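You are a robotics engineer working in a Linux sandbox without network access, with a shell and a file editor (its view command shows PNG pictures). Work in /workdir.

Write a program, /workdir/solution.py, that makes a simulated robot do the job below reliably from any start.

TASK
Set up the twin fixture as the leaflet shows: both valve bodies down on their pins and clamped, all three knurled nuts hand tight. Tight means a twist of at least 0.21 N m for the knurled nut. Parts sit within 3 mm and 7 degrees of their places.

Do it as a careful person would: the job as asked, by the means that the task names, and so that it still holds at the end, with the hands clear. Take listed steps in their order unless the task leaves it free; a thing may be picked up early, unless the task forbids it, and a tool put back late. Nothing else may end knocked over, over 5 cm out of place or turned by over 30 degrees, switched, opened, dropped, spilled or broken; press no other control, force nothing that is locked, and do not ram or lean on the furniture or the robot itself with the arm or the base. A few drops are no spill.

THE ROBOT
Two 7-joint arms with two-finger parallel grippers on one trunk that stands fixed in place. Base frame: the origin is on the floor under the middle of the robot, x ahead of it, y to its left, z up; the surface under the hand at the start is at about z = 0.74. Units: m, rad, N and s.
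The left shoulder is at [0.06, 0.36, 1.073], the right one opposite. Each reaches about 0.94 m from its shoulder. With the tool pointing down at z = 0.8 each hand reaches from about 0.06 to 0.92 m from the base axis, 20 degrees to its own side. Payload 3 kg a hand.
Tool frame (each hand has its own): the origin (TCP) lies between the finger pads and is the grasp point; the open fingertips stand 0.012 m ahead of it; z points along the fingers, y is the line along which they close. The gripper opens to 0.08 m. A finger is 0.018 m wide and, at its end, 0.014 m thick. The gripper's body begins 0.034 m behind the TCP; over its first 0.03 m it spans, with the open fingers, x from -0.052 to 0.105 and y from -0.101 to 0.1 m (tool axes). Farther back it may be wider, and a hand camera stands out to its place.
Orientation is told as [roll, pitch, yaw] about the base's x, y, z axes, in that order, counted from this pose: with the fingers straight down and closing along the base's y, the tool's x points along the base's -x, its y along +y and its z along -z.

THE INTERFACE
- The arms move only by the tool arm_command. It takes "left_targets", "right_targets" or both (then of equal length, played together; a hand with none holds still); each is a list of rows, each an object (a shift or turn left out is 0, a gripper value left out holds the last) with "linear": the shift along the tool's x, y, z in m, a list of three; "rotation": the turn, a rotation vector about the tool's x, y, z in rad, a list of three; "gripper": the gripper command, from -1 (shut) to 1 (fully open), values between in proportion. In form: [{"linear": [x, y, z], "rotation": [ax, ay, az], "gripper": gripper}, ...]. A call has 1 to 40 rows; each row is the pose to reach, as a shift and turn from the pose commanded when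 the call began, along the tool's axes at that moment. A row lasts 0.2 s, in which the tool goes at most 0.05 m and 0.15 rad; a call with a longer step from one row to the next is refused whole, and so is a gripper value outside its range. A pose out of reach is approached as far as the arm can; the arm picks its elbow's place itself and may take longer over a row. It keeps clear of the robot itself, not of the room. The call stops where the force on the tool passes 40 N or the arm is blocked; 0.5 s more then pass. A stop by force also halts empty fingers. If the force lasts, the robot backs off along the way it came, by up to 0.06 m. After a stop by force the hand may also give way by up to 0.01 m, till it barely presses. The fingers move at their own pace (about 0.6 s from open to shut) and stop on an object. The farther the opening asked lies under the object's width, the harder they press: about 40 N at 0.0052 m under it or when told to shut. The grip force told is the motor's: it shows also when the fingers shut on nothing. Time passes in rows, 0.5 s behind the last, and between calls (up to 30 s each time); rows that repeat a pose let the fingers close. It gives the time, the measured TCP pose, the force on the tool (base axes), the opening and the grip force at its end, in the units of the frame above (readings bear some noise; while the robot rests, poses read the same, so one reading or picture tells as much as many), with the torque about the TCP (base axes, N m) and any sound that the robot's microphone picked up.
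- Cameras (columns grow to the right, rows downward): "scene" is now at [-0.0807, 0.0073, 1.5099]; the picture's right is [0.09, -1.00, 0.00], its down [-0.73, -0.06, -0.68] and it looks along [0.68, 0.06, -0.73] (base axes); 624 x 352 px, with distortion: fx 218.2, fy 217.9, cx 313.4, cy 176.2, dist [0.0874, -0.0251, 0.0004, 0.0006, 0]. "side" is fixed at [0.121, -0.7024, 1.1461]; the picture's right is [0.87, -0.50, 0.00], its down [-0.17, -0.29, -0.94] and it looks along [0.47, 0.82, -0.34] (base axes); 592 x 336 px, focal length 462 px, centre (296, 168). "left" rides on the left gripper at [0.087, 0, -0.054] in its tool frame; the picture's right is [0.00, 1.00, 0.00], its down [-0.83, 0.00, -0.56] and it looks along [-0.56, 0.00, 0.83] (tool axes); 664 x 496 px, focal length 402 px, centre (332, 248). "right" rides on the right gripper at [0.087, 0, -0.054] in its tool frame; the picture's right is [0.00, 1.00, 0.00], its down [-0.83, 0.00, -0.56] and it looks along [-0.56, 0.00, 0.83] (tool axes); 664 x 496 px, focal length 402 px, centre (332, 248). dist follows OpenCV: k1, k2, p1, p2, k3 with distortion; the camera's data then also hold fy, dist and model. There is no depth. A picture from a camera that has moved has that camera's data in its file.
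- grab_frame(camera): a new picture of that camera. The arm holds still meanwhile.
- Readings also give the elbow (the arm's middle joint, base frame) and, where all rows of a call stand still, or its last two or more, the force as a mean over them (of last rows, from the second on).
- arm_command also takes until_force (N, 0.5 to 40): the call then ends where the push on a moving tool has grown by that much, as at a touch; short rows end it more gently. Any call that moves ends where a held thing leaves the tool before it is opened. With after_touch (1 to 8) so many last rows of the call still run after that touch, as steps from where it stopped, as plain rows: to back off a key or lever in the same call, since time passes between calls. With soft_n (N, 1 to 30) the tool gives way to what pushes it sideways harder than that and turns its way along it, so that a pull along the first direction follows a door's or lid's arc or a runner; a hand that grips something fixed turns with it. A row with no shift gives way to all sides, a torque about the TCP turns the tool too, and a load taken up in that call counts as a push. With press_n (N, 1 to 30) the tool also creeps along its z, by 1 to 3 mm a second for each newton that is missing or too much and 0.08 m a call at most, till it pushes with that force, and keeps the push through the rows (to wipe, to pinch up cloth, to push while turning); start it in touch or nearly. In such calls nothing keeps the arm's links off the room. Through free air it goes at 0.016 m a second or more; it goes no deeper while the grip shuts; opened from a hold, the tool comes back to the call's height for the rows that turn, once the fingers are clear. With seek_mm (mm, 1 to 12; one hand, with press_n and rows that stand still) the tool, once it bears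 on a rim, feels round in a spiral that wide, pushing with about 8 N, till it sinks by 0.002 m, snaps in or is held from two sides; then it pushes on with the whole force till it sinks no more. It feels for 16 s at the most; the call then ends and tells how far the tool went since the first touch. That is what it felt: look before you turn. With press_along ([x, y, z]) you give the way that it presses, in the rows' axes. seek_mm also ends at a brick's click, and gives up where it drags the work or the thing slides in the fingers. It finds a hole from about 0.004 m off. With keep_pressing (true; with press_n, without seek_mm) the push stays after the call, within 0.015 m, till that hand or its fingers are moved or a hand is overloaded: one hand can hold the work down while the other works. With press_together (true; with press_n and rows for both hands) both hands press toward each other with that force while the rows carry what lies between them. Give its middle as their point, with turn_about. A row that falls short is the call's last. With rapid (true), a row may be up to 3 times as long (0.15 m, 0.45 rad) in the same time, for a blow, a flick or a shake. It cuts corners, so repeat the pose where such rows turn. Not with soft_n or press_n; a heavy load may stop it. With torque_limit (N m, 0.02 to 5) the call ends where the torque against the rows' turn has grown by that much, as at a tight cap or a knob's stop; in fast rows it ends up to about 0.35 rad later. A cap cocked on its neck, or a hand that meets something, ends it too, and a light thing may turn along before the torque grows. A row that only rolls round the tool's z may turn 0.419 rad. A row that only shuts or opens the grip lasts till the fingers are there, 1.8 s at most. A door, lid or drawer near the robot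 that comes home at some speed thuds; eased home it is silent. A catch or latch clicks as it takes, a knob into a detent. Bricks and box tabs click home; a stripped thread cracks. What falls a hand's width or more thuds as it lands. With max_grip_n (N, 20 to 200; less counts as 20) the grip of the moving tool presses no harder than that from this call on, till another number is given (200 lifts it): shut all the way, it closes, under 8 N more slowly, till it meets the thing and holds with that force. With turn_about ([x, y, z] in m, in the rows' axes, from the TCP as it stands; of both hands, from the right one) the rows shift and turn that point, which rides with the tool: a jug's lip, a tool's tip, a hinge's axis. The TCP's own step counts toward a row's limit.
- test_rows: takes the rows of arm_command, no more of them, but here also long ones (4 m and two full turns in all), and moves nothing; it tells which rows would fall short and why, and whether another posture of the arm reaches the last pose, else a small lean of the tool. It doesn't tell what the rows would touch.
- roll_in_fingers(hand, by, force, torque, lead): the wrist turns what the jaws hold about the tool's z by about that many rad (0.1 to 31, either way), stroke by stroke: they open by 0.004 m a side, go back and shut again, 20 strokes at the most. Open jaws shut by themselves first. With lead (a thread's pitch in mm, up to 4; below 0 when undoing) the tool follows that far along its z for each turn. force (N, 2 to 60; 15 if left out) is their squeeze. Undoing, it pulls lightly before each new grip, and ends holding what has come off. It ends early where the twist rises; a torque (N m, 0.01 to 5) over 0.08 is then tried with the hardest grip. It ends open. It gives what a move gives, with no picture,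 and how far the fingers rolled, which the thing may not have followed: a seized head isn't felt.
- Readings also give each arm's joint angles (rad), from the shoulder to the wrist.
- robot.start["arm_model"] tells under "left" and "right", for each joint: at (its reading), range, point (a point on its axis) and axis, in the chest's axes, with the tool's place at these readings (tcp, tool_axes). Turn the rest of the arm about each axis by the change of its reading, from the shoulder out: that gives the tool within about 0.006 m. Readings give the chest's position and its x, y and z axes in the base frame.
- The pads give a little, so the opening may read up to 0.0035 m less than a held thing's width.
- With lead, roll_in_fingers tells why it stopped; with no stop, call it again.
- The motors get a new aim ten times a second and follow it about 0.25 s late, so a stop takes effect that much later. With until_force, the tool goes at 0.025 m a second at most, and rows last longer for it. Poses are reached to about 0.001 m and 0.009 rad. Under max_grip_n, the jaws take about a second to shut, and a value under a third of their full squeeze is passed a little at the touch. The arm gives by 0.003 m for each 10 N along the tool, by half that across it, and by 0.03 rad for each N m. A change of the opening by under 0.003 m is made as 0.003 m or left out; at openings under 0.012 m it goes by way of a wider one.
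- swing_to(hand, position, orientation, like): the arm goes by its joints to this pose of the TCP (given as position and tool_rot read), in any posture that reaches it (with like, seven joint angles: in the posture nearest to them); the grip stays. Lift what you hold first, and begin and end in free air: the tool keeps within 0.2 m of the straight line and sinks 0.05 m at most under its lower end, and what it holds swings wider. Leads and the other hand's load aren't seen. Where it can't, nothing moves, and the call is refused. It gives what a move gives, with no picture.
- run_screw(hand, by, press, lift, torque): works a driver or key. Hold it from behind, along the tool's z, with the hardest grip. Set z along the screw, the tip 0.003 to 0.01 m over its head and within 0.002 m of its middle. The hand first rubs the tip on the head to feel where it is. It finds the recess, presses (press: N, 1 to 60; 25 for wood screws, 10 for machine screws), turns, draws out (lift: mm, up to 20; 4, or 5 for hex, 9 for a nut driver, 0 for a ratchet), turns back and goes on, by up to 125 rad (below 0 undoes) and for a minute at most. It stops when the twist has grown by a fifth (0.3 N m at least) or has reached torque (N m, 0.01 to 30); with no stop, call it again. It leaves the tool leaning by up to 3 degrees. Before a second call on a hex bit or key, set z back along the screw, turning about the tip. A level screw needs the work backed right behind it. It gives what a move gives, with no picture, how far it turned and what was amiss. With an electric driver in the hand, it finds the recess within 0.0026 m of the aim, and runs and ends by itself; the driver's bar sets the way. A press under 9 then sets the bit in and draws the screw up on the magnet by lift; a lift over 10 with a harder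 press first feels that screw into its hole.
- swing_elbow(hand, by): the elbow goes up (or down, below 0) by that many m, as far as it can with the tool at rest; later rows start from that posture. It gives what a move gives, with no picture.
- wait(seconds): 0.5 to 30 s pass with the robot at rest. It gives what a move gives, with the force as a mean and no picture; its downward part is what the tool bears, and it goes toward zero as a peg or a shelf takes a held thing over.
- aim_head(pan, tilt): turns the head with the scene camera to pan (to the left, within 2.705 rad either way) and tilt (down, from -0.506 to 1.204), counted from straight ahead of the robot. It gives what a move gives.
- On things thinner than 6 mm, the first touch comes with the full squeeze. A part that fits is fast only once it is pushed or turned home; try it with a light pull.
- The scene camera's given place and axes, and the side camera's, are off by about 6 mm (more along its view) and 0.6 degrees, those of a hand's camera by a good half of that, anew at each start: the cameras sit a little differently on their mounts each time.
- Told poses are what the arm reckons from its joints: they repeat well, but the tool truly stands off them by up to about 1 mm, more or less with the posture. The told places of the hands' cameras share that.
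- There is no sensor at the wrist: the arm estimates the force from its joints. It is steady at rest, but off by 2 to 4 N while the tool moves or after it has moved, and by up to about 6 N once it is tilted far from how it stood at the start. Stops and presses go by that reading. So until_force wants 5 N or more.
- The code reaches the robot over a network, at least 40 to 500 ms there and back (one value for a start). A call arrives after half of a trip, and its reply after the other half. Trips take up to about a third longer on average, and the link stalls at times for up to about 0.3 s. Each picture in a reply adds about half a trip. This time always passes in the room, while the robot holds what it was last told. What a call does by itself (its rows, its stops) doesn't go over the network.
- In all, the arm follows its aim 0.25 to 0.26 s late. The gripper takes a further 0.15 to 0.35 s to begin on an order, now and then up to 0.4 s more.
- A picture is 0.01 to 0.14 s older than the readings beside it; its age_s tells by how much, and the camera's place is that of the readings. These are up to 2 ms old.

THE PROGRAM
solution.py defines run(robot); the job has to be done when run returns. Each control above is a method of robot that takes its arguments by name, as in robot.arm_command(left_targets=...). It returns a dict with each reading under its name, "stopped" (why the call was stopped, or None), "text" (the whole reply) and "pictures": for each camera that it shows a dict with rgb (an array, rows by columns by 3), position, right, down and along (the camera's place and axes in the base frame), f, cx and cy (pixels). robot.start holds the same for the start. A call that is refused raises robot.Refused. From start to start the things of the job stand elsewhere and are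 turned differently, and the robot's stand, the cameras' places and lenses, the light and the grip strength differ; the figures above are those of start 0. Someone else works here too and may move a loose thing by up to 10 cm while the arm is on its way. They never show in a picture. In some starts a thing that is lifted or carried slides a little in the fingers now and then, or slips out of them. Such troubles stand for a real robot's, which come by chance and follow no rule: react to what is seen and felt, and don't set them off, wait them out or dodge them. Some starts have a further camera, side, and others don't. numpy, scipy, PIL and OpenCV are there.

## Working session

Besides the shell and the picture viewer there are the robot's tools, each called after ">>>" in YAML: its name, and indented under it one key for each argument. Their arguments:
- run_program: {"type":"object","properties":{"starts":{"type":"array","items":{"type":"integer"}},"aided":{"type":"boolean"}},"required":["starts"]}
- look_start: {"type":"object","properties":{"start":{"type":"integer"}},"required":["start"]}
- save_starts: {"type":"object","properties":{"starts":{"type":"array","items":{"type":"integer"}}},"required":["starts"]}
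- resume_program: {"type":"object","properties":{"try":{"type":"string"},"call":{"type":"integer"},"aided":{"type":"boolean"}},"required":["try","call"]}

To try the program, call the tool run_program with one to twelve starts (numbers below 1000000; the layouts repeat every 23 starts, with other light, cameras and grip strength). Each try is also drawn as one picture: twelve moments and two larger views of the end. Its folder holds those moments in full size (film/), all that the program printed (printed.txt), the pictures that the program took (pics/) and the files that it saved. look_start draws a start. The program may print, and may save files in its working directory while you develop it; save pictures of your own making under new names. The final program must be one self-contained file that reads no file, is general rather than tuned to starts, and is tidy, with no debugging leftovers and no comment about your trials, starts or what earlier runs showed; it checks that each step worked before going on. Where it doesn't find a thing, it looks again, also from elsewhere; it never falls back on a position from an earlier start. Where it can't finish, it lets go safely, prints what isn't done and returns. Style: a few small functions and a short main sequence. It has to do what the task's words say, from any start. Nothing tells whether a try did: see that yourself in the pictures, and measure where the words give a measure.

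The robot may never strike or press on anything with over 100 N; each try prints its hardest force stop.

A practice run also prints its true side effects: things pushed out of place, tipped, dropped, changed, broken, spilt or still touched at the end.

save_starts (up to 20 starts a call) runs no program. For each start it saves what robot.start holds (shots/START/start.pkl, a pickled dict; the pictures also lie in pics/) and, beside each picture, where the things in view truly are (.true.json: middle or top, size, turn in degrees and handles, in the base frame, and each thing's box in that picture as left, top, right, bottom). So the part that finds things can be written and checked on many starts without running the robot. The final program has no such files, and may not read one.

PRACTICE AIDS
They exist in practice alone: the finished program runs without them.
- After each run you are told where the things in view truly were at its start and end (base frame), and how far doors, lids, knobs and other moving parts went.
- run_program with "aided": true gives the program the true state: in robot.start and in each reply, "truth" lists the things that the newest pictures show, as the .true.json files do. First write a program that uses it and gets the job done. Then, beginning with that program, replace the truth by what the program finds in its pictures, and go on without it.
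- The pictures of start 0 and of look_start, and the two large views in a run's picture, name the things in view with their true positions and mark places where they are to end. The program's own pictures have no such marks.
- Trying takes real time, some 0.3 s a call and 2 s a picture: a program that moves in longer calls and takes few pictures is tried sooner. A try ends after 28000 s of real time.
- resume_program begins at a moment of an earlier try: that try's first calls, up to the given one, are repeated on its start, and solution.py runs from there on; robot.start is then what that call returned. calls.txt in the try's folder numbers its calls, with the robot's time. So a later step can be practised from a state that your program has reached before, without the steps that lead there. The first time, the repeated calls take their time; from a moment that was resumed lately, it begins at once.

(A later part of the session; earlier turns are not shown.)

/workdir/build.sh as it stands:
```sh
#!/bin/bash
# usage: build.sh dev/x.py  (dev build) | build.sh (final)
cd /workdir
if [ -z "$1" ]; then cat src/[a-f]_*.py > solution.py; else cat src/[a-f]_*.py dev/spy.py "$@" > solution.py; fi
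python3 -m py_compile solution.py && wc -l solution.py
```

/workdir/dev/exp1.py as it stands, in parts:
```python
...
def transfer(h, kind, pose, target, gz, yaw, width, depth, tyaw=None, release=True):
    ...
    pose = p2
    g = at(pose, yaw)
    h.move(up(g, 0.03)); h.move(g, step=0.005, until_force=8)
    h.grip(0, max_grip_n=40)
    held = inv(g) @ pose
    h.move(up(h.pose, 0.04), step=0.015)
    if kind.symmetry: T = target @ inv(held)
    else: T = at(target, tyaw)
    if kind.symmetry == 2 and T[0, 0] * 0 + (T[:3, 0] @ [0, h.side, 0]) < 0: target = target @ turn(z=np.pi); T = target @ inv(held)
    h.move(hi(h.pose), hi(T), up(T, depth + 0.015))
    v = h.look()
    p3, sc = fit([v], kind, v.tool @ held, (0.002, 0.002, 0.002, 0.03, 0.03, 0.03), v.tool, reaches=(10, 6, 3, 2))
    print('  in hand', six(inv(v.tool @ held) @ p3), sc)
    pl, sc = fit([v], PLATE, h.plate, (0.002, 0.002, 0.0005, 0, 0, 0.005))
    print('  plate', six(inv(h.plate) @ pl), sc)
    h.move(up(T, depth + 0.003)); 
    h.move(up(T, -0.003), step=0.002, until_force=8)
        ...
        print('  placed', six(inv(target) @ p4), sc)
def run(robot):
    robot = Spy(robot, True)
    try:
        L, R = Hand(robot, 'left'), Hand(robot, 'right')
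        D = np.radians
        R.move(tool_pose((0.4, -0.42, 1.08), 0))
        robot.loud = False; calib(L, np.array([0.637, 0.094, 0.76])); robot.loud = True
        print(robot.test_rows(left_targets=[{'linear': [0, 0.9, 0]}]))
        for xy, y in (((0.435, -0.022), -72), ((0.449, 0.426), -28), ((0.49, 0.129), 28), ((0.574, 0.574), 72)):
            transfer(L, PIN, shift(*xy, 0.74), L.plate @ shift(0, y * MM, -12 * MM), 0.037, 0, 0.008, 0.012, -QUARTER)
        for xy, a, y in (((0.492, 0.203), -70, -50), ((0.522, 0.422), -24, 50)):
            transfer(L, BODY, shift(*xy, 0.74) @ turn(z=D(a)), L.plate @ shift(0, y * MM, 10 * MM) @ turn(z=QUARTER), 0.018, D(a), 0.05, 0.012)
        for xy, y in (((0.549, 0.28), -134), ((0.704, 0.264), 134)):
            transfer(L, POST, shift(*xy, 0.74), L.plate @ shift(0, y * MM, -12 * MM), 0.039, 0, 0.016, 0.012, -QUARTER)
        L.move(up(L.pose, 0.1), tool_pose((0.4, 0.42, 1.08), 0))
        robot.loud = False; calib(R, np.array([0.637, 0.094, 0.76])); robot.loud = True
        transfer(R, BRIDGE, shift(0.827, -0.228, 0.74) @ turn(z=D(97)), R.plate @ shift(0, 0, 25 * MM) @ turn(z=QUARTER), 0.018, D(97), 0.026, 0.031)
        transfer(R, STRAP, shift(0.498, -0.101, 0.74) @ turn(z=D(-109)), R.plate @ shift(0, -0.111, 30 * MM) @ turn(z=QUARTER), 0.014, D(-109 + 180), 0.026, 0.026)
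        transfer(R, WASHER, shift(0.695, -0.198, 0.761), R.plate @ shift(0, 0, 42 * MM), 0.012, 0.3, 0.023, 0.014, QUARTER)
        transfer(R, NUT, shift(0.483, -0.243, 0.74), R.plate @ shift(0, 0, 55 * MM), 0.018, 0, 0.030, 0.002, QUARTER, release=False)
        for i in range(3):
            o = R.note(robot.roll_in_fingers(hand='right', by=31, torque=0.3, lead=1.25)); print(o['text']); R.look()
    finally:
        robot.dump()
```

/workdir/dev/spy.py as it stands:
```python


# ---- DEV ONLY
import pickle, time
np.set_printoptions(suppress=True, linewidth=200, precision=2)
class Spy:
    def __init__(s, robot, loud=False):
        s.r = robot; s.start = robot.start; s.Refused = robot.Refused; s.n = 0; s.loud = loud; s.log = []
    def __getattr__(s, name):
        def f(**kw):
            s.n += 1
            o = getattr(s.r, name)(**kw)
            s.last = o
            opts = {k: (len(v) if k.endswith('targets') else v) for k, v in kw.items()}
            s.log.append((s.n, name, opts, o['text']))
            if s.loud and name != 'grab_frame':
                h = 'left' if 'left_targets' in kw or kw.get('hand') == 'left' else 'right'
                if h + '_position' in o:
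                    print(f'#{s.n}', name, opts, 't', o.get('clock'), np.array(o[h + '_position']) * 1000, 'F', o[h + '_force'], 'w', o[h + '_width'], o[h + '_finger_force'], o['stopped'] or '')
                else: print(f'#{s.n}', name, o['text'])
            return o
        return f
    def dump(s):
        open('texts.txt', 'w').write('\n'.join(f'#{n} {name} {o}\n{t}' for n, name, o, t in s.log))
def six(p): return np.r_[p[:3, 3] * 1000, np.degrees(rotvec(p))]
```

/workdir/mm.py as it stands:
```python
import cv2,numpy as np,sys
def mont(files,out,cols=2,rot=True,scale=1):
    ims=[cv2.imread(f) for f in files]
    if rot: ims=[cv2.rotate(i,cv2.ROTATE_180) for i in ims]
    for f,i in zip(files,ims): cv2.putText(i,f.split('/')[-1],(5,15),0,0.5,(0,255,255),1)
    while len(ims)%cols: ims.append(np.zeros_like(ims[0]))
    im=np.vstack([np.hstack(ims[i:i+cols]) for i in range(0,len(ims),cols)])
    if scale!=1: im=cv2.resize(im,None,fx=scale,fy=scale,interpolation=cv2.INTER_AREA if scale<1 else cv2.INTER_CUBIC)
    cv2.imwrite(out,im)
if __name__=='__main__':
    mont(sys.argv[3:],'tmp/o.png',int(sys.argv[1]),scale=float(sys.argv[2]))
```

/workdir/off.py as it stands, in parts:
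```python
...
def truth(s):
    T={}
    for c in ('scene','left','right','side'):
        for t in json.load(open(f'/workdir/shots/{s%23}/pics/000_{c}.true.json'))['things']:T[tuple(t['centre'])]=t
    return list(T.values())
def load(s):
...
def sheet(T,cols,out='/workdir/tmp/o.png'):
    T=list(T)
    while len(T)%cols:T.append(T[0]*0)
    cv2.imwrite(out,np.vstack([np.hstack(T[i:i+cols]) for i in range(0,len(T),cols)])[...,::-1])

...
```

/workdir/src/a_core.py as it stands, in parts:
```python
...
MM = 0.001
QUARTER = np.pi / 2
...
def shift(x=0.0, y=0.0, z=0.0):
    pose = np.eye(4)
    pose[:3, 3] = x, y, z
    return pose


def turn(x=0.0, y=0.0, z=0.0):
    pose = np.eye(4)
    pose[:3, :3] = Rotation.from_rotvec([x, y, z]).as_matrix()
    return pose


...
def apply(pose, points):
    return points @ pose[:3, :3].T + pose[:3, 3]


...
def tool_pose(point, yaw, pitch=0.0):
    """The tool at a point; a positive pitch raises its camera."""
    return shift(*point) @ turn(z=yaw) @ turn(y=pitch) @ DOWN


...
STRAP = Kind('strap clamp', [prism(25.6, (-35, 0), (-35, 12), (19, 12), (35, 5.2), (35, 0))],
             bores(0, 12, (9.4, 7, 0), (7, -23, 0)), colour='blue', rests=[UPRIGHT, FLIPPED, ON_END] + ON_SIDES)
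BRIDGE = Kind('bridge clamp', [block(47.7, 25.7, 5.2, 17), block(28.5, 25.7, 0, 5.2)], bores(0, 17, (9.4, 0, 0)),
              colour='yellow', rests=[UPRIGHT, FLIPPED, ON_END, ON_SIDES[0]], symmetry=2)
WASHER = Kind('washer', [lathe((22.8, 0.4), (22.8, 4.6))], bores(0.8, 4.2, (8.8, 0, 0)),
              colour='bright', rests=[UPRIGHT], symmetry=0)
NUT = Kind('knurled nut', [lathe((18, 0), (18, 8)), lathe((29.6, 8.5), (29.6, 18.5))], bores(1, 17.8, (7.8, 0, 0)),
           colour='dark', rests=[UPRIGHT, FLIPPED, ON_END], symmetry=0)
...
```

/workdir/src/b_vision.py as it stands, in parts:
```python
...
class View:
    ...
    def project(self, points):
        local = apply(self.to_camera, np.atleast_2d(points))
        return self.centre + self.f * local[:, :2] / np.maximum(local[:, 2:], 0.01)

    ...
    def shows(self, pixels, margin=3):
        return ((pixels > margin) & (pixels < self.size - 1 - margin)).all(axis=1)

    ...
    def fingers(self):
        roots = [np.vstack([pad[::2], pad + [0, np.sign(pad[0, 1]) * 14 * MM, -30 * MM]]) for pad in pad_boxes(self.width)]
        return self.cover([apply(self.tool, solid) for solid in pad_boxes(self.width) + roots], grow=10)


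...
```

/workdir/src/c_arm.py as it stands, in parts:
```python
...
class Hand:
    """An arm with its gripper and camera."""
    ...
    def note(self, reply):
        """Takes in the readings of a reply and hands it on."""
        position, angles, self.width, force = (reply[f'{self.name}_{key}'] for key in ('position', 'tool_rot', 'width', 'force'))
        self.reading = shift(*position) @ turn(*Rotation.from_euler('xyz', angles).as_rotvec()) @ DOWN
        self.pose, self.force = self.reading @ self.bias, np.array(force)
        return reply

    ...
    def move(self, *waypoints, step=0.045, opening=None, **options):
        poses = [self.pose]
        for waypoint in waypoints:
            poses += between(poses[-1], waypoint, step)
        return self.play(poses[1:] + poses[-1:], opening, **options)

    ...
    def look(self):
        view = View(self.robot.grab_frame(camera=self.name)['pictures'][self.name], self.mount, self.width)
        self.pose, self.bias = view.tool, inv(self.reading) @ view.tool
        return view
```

```bash
cd /workdir; python3 - <<'E'
s=open('dev/exp1.py').read()
i=s.index('def run(robot)')
s=s[:i]+'''def run(robot):
    robot = Spy(robot, True)
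    try:
        L, R = Hand(robot, 'left'), Hand(robot, 'right')
        D = np.radians
        R.mount = np.array([-0.001027802834423383, 0.0011008942039184464, -0.0015634971599898869, 0.00375944608407745, 0.002201572828234319, -0.0008495506162687644]); R.plate = shift(0.64, 0.1, 0.76)
        R.move(tool_pose((0.58, -0.05, 0.95), 0.5)); v = R.look()
        transfer(R, BRIDGE, shift(0.827, -0.228, 0.74) @ turn(z=D(97)), R.plate @ shift(0, 0, 25 * MM) @ turn(z=QUARTER), 0.018, D(97), 0.026, 0.031)
        transfer(R, STRAP, shift(0.498, -0.101, 0.74) @ turn(z=D(-109)), R.plate @ shift(0, -0.111, 30 * MM) @ turn(z=QUARTER), 0.014, D(-109 + 180), 0.026, 0.026)
        transfer(R, WASHER, shift(0.695, -0.198, 0.761), R.plate @ shift(0, 0, 42 * MM), 0.012, 0.3, 0.023, 0.014, QUARTER)
        transfer(R, NUT, shift(0.483, -0.243, 0.74), R.plate @ shift(0, 0, 55 * MM), 0.018, 0, 0.030, 0.002, QUARTER, release=False)
        for i in range(3):
            o = R.note(robot.roll_in_fingers(hand='right', by=31, torque=0.3, lead=1.25)); print({k: v for k, v in o.items() if not k.startswith(('left', 'chest', 'head', 'text'))}); R.look()
    finally:
        robot.dump()
'''
s=s.replace("    if kind.symmetry == 2 and","    if kind is STRAP: print('tool x', T[:3, 0])\n    if kind.symmetry == 2 and")
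s=s.replace("D(-109 + 180)","D(-109)")
open('dev/exp1.py','w').write(s)
E
./build.sh dev/exp1.py
```

```text
590 solution.py
```

>>> resume_program:
  try: "008_start0"
  call: 123

```text
start 0: the program ran to its end; ended at 393 s after 61 calls; force stops 0; side effects: none; picture: runs/009_start0/film.png
truly, at the start (base frame, m): locating pin middle [0.449, 0.426, 0.757], turned -53.0 degrees; locating pin middle [0.574, 0.574, 0.757], turned -28.0 degrees; locating pin middle [0.435, -0.022, 0.757], turned 67.0 degrees; locating pin middle [0.49, 0.129, 0.757], turned 22.0 degrees; heel post middle [0.549, 0.28, 0.764], turned 95.0 degrees; valve body middle [0.522, 0.422, 0.75], turned 156.0 degrees; strap clamp middle [0.901, -0.158, 0.746], turned 54.0 degrees; heel post middle [0.704, 0.264, 0.764], turned 153.0 degrees; valve body middle [0.492, 0.203, 0.75], turned 110.0 degrees; strap clamp middle [0.498, -0.101, 0.746], turned -109.0 degrees; bridge clamp middle [0.827, -0.228, 0.748], turned -83.0 degrees; thick washer middle [0.695, -0.198, 0.763], turned -73.0 degrees; thick washer middle [0.712, -0.256, 0.763], turned -73.0 degrees; thick washer middle [0.729, -0.313, 0.763], turned -73.0 degrees; knurled nut middle [0.536, 0.087, 0.749], turned 170.0 degrees; knurled nut middle [0.483, -0.243, 0.749], turned 94.0 degrees
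truly, at the end (base frame, m): locating pin middle [0.64, 0.072, 0.765], turned -144.0 degrees; locating pin middle [0.64, 0.171, 0.765], turned -124.0 degrees; locating pin middle [0.64, 0.028, 0.765], turned -24.0 degrees; locating pin middle [0.64, 0.127, 0.765], turned -69.0 degrees; heel post middle [0.64, -0.034, 0.772], turned 11.0 degrees; valve body middle [0.641, 0.147, 0.784], turned 90.0 degrees; strap clamp middle [0.901, -0.158, 0.746], turned 54.0 degrees; heel post middle [0.64, 0.234, 0.772], turned 62.0 degrees; valve body middle [0.64, 0.049, 0.78], turned 89.0 degrees; strap clamp middle [0.641, -0.012, 0.796], turned 90.0 degrees; bridge clamp middle [0.641, 0.1, 0.796], turned -98.0 degrees; thick washer middle [0.64, 0.099, 0.807], turned -19.0 degrees; thick washer middle [0.712, -0.256, 0.763], turned -73.0 degrees; thick washer middle [0.729, -0.313, 0.763], turned -73.0 degrees; knurled nut middle [0.536, 0.087, 0.749], turned 170.0 degrees; knurled nut middle [0.64, 0.1, 0.819], turned -8.0 degrees
.18 -0.15  1.14 -0.03] 0.8037974683544303
  plate [-0.52  1.76 -0.07  0.    0.   -0.03] 0.22602739726027396
#53 arm_command {'right_targets': 2} t 273.7 [640.3 100.  838.1] F [0.2, 0.3, -2.1] w 0.0293 40.1 
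#54 arm_command {'right_targets': 5, 'until_force': 8} t 275.1 [639.9 100.4 832.8] F [-0.2, 0.3, -2.4] w 0.0293 39.5 stopped in row 4 (right hand): the force on the tool changed by as much as was asked; the commanded pose now lies on the row's line, as far along as the tool got
  ended [-0.67 -0.19 -0.48]
#56 roll_in_fingers {'hand': 'right', 'by': 31, 'torque': 0.3, 'lead': 1.25} t 341.0 [639.9  99.8 827.8] F [-0.2, 0.2, -0.4] w 0.0458 0.1 
{'stopped': None, 'clock': 341.0, 'right_position': [0.6399, 0.0998, 0.8278], 'right_tool_rot': [0.001, -0.004, -1.232], 'right_force': [-0.2, 0.2, -0.4], 'right_mean force': [-0.17, 0.28, -0.36], 'right_wrist_torque': [0.08, -0.01, 0.05], 'right_width': 0.0458, 'right_finger_force': 0.1, 'right_joint angles': [0.792, 0.906, -0.164, 1.333, 0.159, 0.915, 1.824], 'right_elbow': [0.279, -0.157, 1.204], 'fingers rolled': 18.5, 'strokes': 7, 'pictures': {}}
#58 roll_in_fingers {'hand': 'right', 'by': 31, 'torque': 0.3, 'lead': 1.25} t 380.0 [639.9  99.2 826.7] F [0.8, 0.0, -1.7] w 0.0449 0.1 the twist at the wrist rose to the torque asked for
{'stopped': 'the twist at the wrist rose to the torque asked for', 'clock': 380.0, 'right_position': [0.6399, 0.0992, 0.8267], 'right_tool_rot': [-0.003, 0.0, 1.358], 'right_force': [0.8, 0.0, -1.7], 'right_mean force': [0.72, 0.13, -1.67], 'right_wrist_torque': [0.08, 0.09, 0.05], 'right_width': 0.0449, 'right_finger_force': 0.1, 'right_joint angles': [0.459, 0.922, 0.29, 1.335, -0.291, 0.923, -0.545], 'right_elbow': [0.318, -0.2059, 1.201], 'fingers rolled': 3.211, 'strokes': 4, 'pictures': {}}
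#60 roll_in_fingers {'hand': 'right', 'by': 31, 'torque': 0.3, 'lead': 1.25} t 393.0 [639.8  99.3 826.7] F [-0.5, -0.6, -1.1] w 0.0449 0.0 the twist at the wrist rose to the torque asked for
{'stopped': 'the twist at the wrist rose to the torque asked for', 'clock': 393.0, 'right_position': [0.6398, 0.0993, 0.8267], 'right_tool_rot': [0.0, 0.0, 1.167], 'right_force': [-0.5, -0.6, -1.1], 'right_mean force': [-0.55, -0.52, -1.11], 'right_wrist_torque': [0.19, -0.11, -0.01], 'right_width': 0.0449, 'right_finger_force': 0.0, 'right_joint angles': [0.482, 0.916, 0.257, 1.333, -0.255, 0.923, -0.372], 'right_elbow': [0.3161, -0.2029, 1.2019], 'fingers rolled': 0.035, 'strokes': 2, 'pictures': {}}
```

```bash
cd /workdir; cut -c1-200 runs/009_start0/printed.txt | head -62; grep -A32 '#56 ' runs/009_start0/texts.txt | tail -14
```

```text
#1 arm_command {'right_targets': 11} t 187.6 [579.8 -50.1 950.1] F [-0.1, -1.1, -1.9] w 0.0799 0.1 
#3 arm_command {'right_targets': 14} t 191.1 [ 828.4 -227.6  818.9] F [0.5, 1.0, -0.8] w 0.0499 0.1 
bridge clamp refit [-0.55  0.71  0.    0.    0.   -0.18] 1.0
#5 arm_command {'right_targets': 2} t 192.3 [ 826.2 -228.   787.4] F [1.2, -1.2, -2.2] w 0.0499 0.1 
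#6 arm_command {'right_targets': 7, 'until_force': 8} t 194.3 [ 827.6 -228.   758.5] F [1.3, -0.6, -1.9] w 0.0499 0.0 
#7 arm_command {'right_targets': 1, 'max_grip_n': 40} t 196.0 [ 827.7 -228.   758.6] F [1.6, -0.6, -2.0] w 0.0259 39.4 
#8 arm_command {'right_targets': 4} t 197.4 [ 827.4 -228.4  798. ] F [-0.4, -0.1, -3.3] w 0.0259 40.3 
#9 arm_command {'right_targets': 15} t 201.0 [640.2 100.2 849.8] F [-0.6, 0.6, -1.9] w 0.0259 39.7 
  in hand [-0.03 -0.32 -0.81 -0.35  0.22  0.11] 0.8690476190476191
  plate [-0.15  1.94  0.05  0.    0.   -0.08] 0.2517985611510791
#11 arm_command {'right_targets': 2} t 202.2 [640.6 100.2 837.1] F [0.7, 0.0, -2.7] w 0.0259 39.3 
#12 arm_command {'right_targets': 20, 'until_force': 8} t 206.5 [641.  100.7 808.5] F [0.2, -0.3, 0.2] w 0.0259 40.1 stopped in row 18 (right hand): the force on the tool changed by as much as was ask
  ended [0.22 0.42 4.77]
#14 arm_command {'right_targets': 1} t 208.0 [641.  100.7 808.5] F [0.2, 0.0, 0.3] w 0.0379 0.0 
#15 arm_command {'right_targets': 4} t 209.4 [640.2  99.3 862.8] F [0.9, 0.5, -0.6] w 0.0379 0.0 
  placed [-0.53 -0.37  2.35  0.11 -0.59  0.15] 0.6577540106951871
#17 arm_command {'right_targets': 27} t 215.7 [ 498.9 -101.1  815.4] F [0.1, -1.0, -2.4] w 0.0499 0.1 
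strap clamp refit [ 0.48 -0.91  0.    0.    0.   -0.04] 0.9074074074074074
#19 arm_command {'right_targets': 2} t 216.8 [ 498.2 -100.6  783.8] F [-0.5, -1.5, -0.6] w 0.0499 0.0 
#20 arm_command {'right_targets': 7, 'until_force': 8} t 218.8 [ 497.7 -101.   753.9] F [1.5, -0.3, -0.4] w 0.0499 0.1 
#21 arm_command {'right_targets': 1, 'max_grip_n': 40} t 220.5 [ 497.6 -100.3  753.9] F [1.2, -1.0, -1.0] w 0.0259 39.9 
#22 arm_command {'right_targets': 4} t 221.9 [ 497.8 -100.9  794.4] F [-0.3, -1.1, -3.1] w 0.0259 40.1 
tool x [-0. -1. -0.]
#23 arm_command {'right_targets': 28} t 228.1 [640.1 -10.1 844.6] F [0.3, -1.1, -2.9] w 0.0259 39.6 
  in hand [-0.48 -0.26 -0.02 -0.47  0.07 -0.02] 0.7877358490566038
  plate [-0.66 -0.32  0.12  0.    0.   -0.07] 0.547945205479452
#25 arm_command {'right_targets': 2} t 229.3 [640.6 -10.4 833.3] F [0.2, -1.3, -3.4] w 0.0259 39.9 
#26 arm_command {'right_targets': 18, 'until_force': 8} t 233.7 [640.9 -10.8 803.9] F [0.1, -0.4, -1.0] w 0.0259 40.3 stopped in row 18 (right hand): the force on the tool changed by as much as was as
  ended [ 0.16 -0.08  0.08]
#28 arm_command {'right_targets': 1} t 235.0 [640.8 -10.8 803.8] F [0.3, -0.4, -0.9] w 0.0379 0.1 
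#29 arm_command {'right_targets': 5} t 236.6 [641.1 -11.  864. ] F [0.7, -0.8, -1.2] w 0.0379 0.1 
  placed [-0.66 -0.3   0.06  0.09  0.45 -0.35] 0.875
#31 arm_command {'right_targets': 16} t 240.6 [ 695.1 -197.4  833.6] F [0.2, -0.9, -0.5] w 0.0468 0.1 
washer refit [ 1.71 -0.36  0.    0.    0.    1.63] 0.3951612903225806
#33 arm_command {'right_targets': 2} t 241.7 [ 696.7 -198.6  803.2] F [-0.3, 0.0, -0.7] w 0.0468 0.1 
#34 arm_command {'right_targets': 8, 'until_force': 8} t 243.9 [ 696.8 -197.7  772.5] F [-0.2, -0.7, -0.8] w 0.0468 0.0 
#35 arm_command {'right_targets': 1, 'max_grip_n': 40} t 245.8 [ 696.8 -197.8  772.5] F [-0.5, -0.9, -0.7] w 0.0216 39.8 
#36 arm_command {'right_targets': 4} t 247.2 [ 697.4 -197.6  812.4] F [-0.4, -0.1, -1.9] w 0.0216 39.7 
#37 arm_command {'right_targets': 16} t 251.0 [641.4 100.  843.1] F [-0.1, 0.2, -1.5] w 0.0216 40.1 
  in hand [-1.62 -0.62  0.19  0.12 -0.89  0.02] 0.9568345323741008
  plate [-0.57  1.55 -0.1   0.    0.   -0.03] 0.20714285714285716
#39 arm_command {'right_targets': 2} t 252.2 [640.4  99.9 831.4] F [0.4, -0.5, -0.6] w 0.0216 39.5 
#40 arm_command {'right_targets': 12, 'until_force': 8} t 254.9 [640.4 101.4 818.9] F [-0.1, -0.7, -0.1] w 0.0216 40.3 stopped in row 11 (right hand): the force on the tool changed by as much as was a
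  ended [-0.43  1.22  5.34]
#42 arm_command {'right_targets': 1} t 256.2 [640.6 100.7 818.5] F [-0.8, -0.4, -0.7] w 0.0348 0.1 
#43 arm_command {'right_targets': 4} t 257.7 [640.4 100.  874. ] F [-1.2, 0.6, -2.0] w 0.0348 0.1 
  placed [-0.95  1.95  0.66 -0.18  0.17  0.02] 0.7338709677419355
#45 arm_command {'right_targets': 18} t 262.0 [ 484.3 -243.2  819.6] F [0.1, -0.8, -0.3] w 0.0538 0.0 
knurled nut refit [-1.31 -0.25  0.    0.    0.   -2.9 ] 0.64375
#47 arm_command {'right_targets': 2} t 263.2 [ 482.2 -242.2  787.9] F [0.6, -0.8, -2.5] w 0.0538 0.1 
#48 arm_command {'right_targets': 7, 'until_force': 8} t 265.2 [ 482.9 -243.2  758.3] F [0.0, 0.4, -1.0] w 0.0538 0.0 
#49 arm_command {'right_targets': 1, 'max_grip_n': 40} t 266.9 [ 482.9 -243.2  758.3] F [-0.1, 0.4, -0.9] w 0.0293 40.2 
#50 arm_command {'right_targets': 4} t 268.3 [ 482.6 -243.3  798. ] F [0.0, -1.5, -2.9] w 0.0293 40.2 
#51 arm_command {'right_targets': 18} t 272.5 [642.  100.  851.3] F [2.1, 0.8, -2.8] w 0.0293 40.0 
  in hand [-0.66 -0.26 -0.18 -0.15  1.14 -0.03] 0.8037974683544303
  plate [-0.52  1.76 -0.07  0.    0.   -0.03] 0.22602739726027396
#53 arm_command {'right_targets': 2} t 273.7 [640.3 100.  838.1] F [0.2, 0.3, -2.1] w 0.0293 40.1 
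#54 arm_command {'right_targets': 5, 'until_force': 8} t 275.1 [639.9 100.4 832.8] F [-0.2, 0.3, -2.4] w 0.0293 39.5 stopped in row 4 (right hand): the force on the tool changed by as much as was aske
  ended [-0.67 -0.19 -0.48]
#56 roll_in_fingers {'hand': 'right', 'by': 31, 'torque': 0.3, 'lead': 1.25} t 341.0 [639.9  99.8 827.8] F [-0.2, 0.2, -0.4] w 0.0458 0.1 
{'stopped': None, 'clock': 341.0, 'right_position': [0.6399, 0.0998, 0.8278], 'right_tool_rot': [0.001, -0.004, -1.232], 'right_force': [-0.2, 0.2, -0.4], 'right_mean force': [-0.17, 0.28, -0.36], 'ri
#58 roll_in_fingers {'hand': 'right', 'by': 31, 'torque': 0.3, 'lead': 1.25} t 380.0 [639.9  99.2 826.7] F [0.8, 0.0, -1.7] w 0.0449 0.1 the twist at the wrist rose to the torque asked for
right_elbow: [0.279, -0.157, 1.204]
chest position: [-0.0, 0.0, 1.073]
chest axes: [[1.0, 0.0, 0.0], [0.0, 1.0, 0.0], [0.0, 0.0, 1.0]]
head pan, tilt: [0.087, 0.822]
fingers rolled: 18.5
strokes: 7
#57 grab_frame {'camera': 'right'}
taken
#58 roll_in_fingers {'hand': 'right', 'by': 31, 'torque': 0.3, 'lead': 1.25}
clock: 380.0
left_position: [0.3992, 0.4198, 1.0799]
left_tool_rot: [-0.002, 0.0, 0.005]
left_force: [0.2, 0.1, -0.1]
left_mean force: [0.3, 0.19, -0.11]
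```

View /workdir/runs/009_start0/film.png

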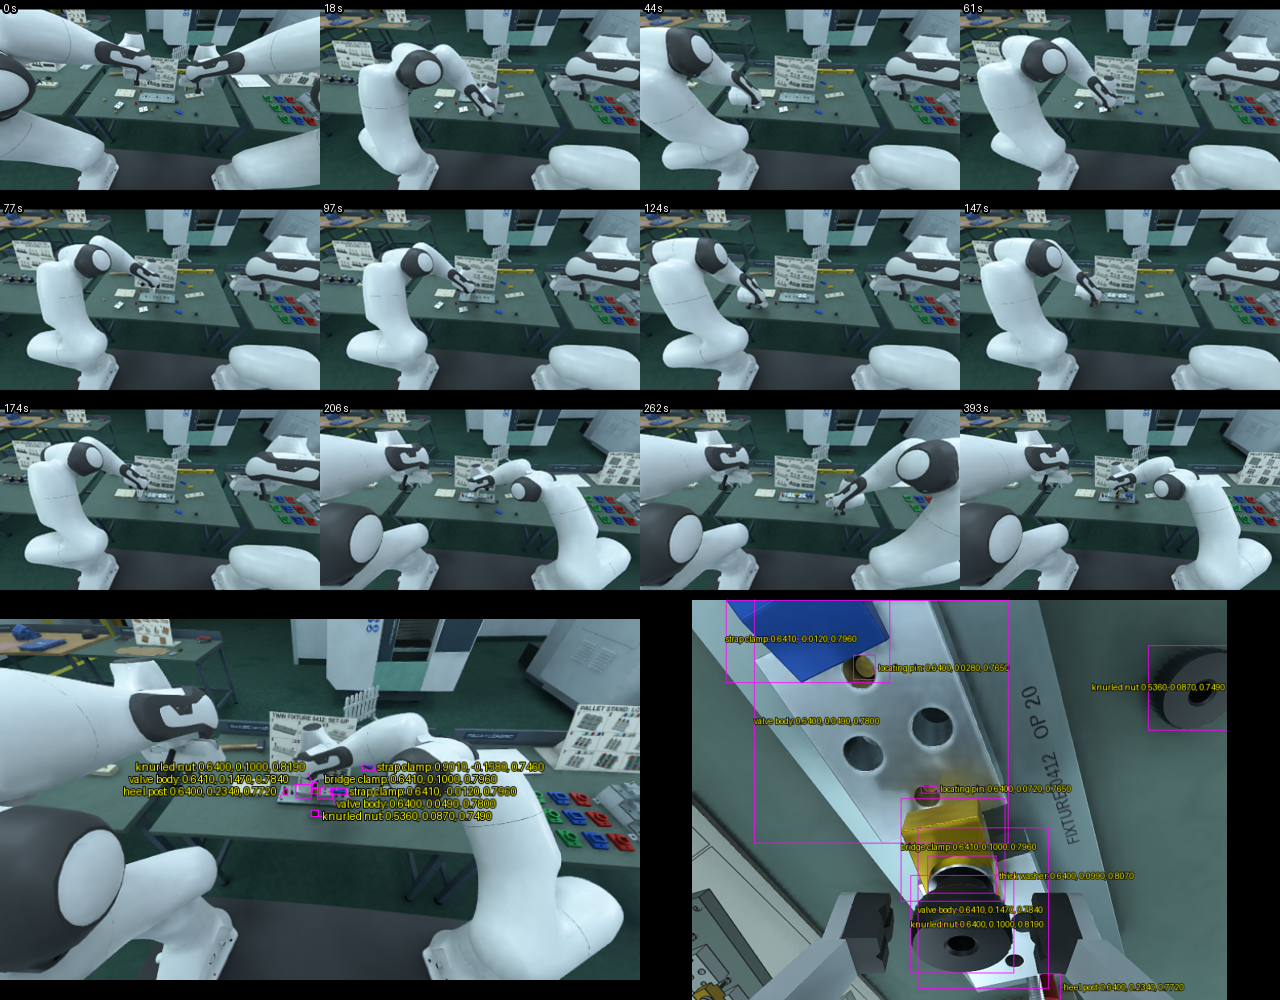

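```bash
cd /workdir
cat t7.py; python3 - <<'E'
exec(open('/workdir/off.py').read())
V,cal=load(16)
sheet([v.raw[::-1,::-1] for v in V[:6]],3)
E
```

```text
from off import *
K={'locating pin':PIN,'heel post':POST,'valve body':BODY,'strap clamp':STRAP,'bridge clamp':BRIDGE,'thick washer':WASHER,'knurled nut':NUT}
TT=[]
for s in (2,3,4,6,12,14,16,17):
    V,cal=load(s);plate=cal['left'][1];t0=time.time();A=[]
    for v in V[:8]:
        og=v.cover([apply(plate,block(700,1280,-20,-20))+[0.11,0,0]])&~v.cover([apply(plate,PLATE.points)],2)&~v.fingers()
        for p in find_parts(v,og&1,plate[2,3]-.02):p.view=v;A.append(p)
    D=distinct(A);T=truth(s);print(s,len(D),round(time.time()-t0,1))
    for t in T:
        m=[p for p in D if p.distance(np.array(t['centre']))<.01]
        al=[f'{p.score:.2f}' if p.kind is K[t['name']] and p.upright==(not t['tilt']) else f'!{p.kind.name[:3]}{p.score:.2f}' for p in A if p.distance(np.array(t['centre']))<.01]
        if not m or m[0].kind is not K[t['name']] or m[0].upright!=(not t['tilt']) or m[0].score<.7 or m[0].distance(np.array(t['centre']))>.002 or any(a[0]=='!' for a in al):print('  ',t['name'],t['centre'],[round(p.distance(np.array(t['centre']))*1e3,1) for p in m],al)
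    for p in D:
        if not any(p.distance(np.array(t['centre']))<.01 for t in T):print('   extra',p.kind.name,p.middle,round(p.score,2),p.upright);TT.append(tile(p.view,p.kind,p.pose,150,text=f'{s} {p.kind.name} {p.score:.2f}'))
sheet(TT[:64],8)
```

View /workdir/tmp/o.png

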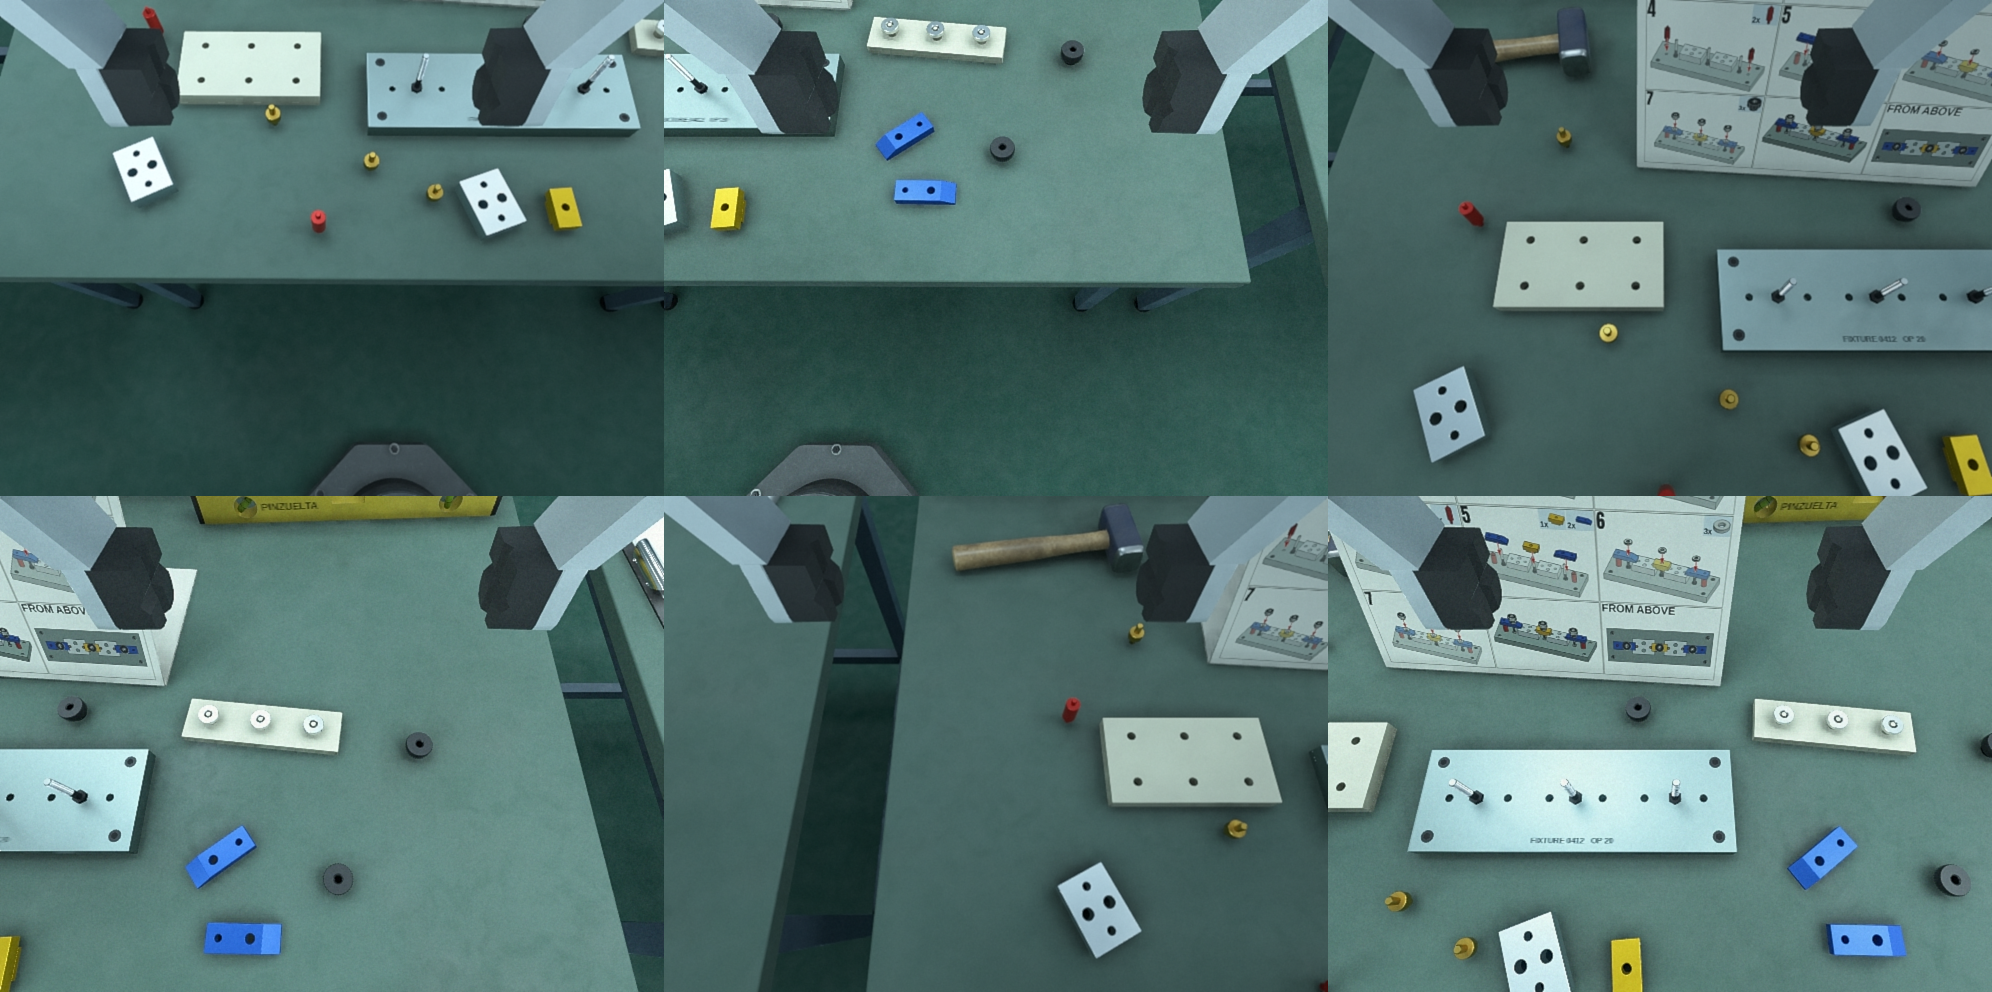

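```bash
cd /workdir; ls runs/009_start0/pics | grep png | tr '\n' ' '; python3 - <<'E'
exec(open('/workdir/off.py').read())
T=[]
for s in (2,3,4,6,12,14,16,17):
    V,cal=load(s);w=[t for t in truth(s) if t['name']=='thick washer'][1];pose=shift(*w['centre'][:2],.761);n=0
    for v in V:
        if v.shows(v.project(apply(pose,WASHER.points)),10).all() and not v.fingers()[tuple(v.project(pose[:3,3])[0].astype(int)[::-1])] and n<4:
            n+=1;c=v.project(pose[:3,3])[0];T.append(cv2.resize(cv2.getRectSubPix(v.raw,(60,60),tuple(c))[::-1,::-1],(200,200),interpolation=cv2.INTER_CUBIC))
    T+=[T[0]*0]*(4-n)
sheet(T,8)
E
```

```text
153_right.png 155_right.png 162_right.png 166_right.png 169_right.png 171_right.png 178_right.png 182_right.png 185_right.png 187_right.png 194_right.png 197_right.png 200_right.png 203_right.png 209_right.png 212_right.png 215_right.png 218_right.png 220_right.png 
```

View /workdir/tmp/o.png

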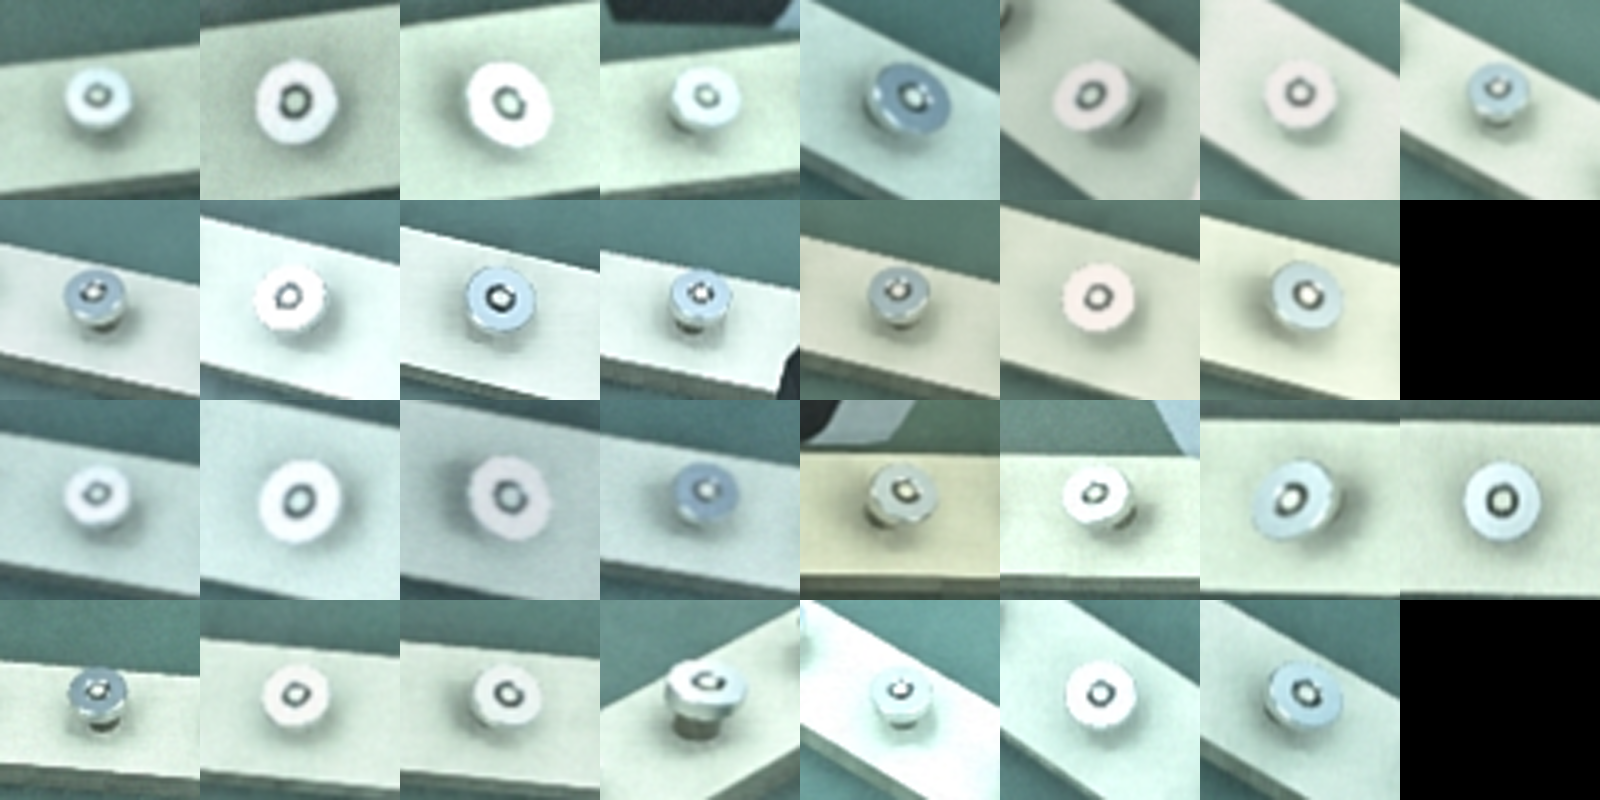

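```bash
cd /workdir; P=runs/009_start0/pics; python3 mm.py 3 1 $P/155_right.png $P/162_right.png $P/166_right.png $P/187_right.png $P/194_right.png $P/203_right.png
```

```text
(no output)
```

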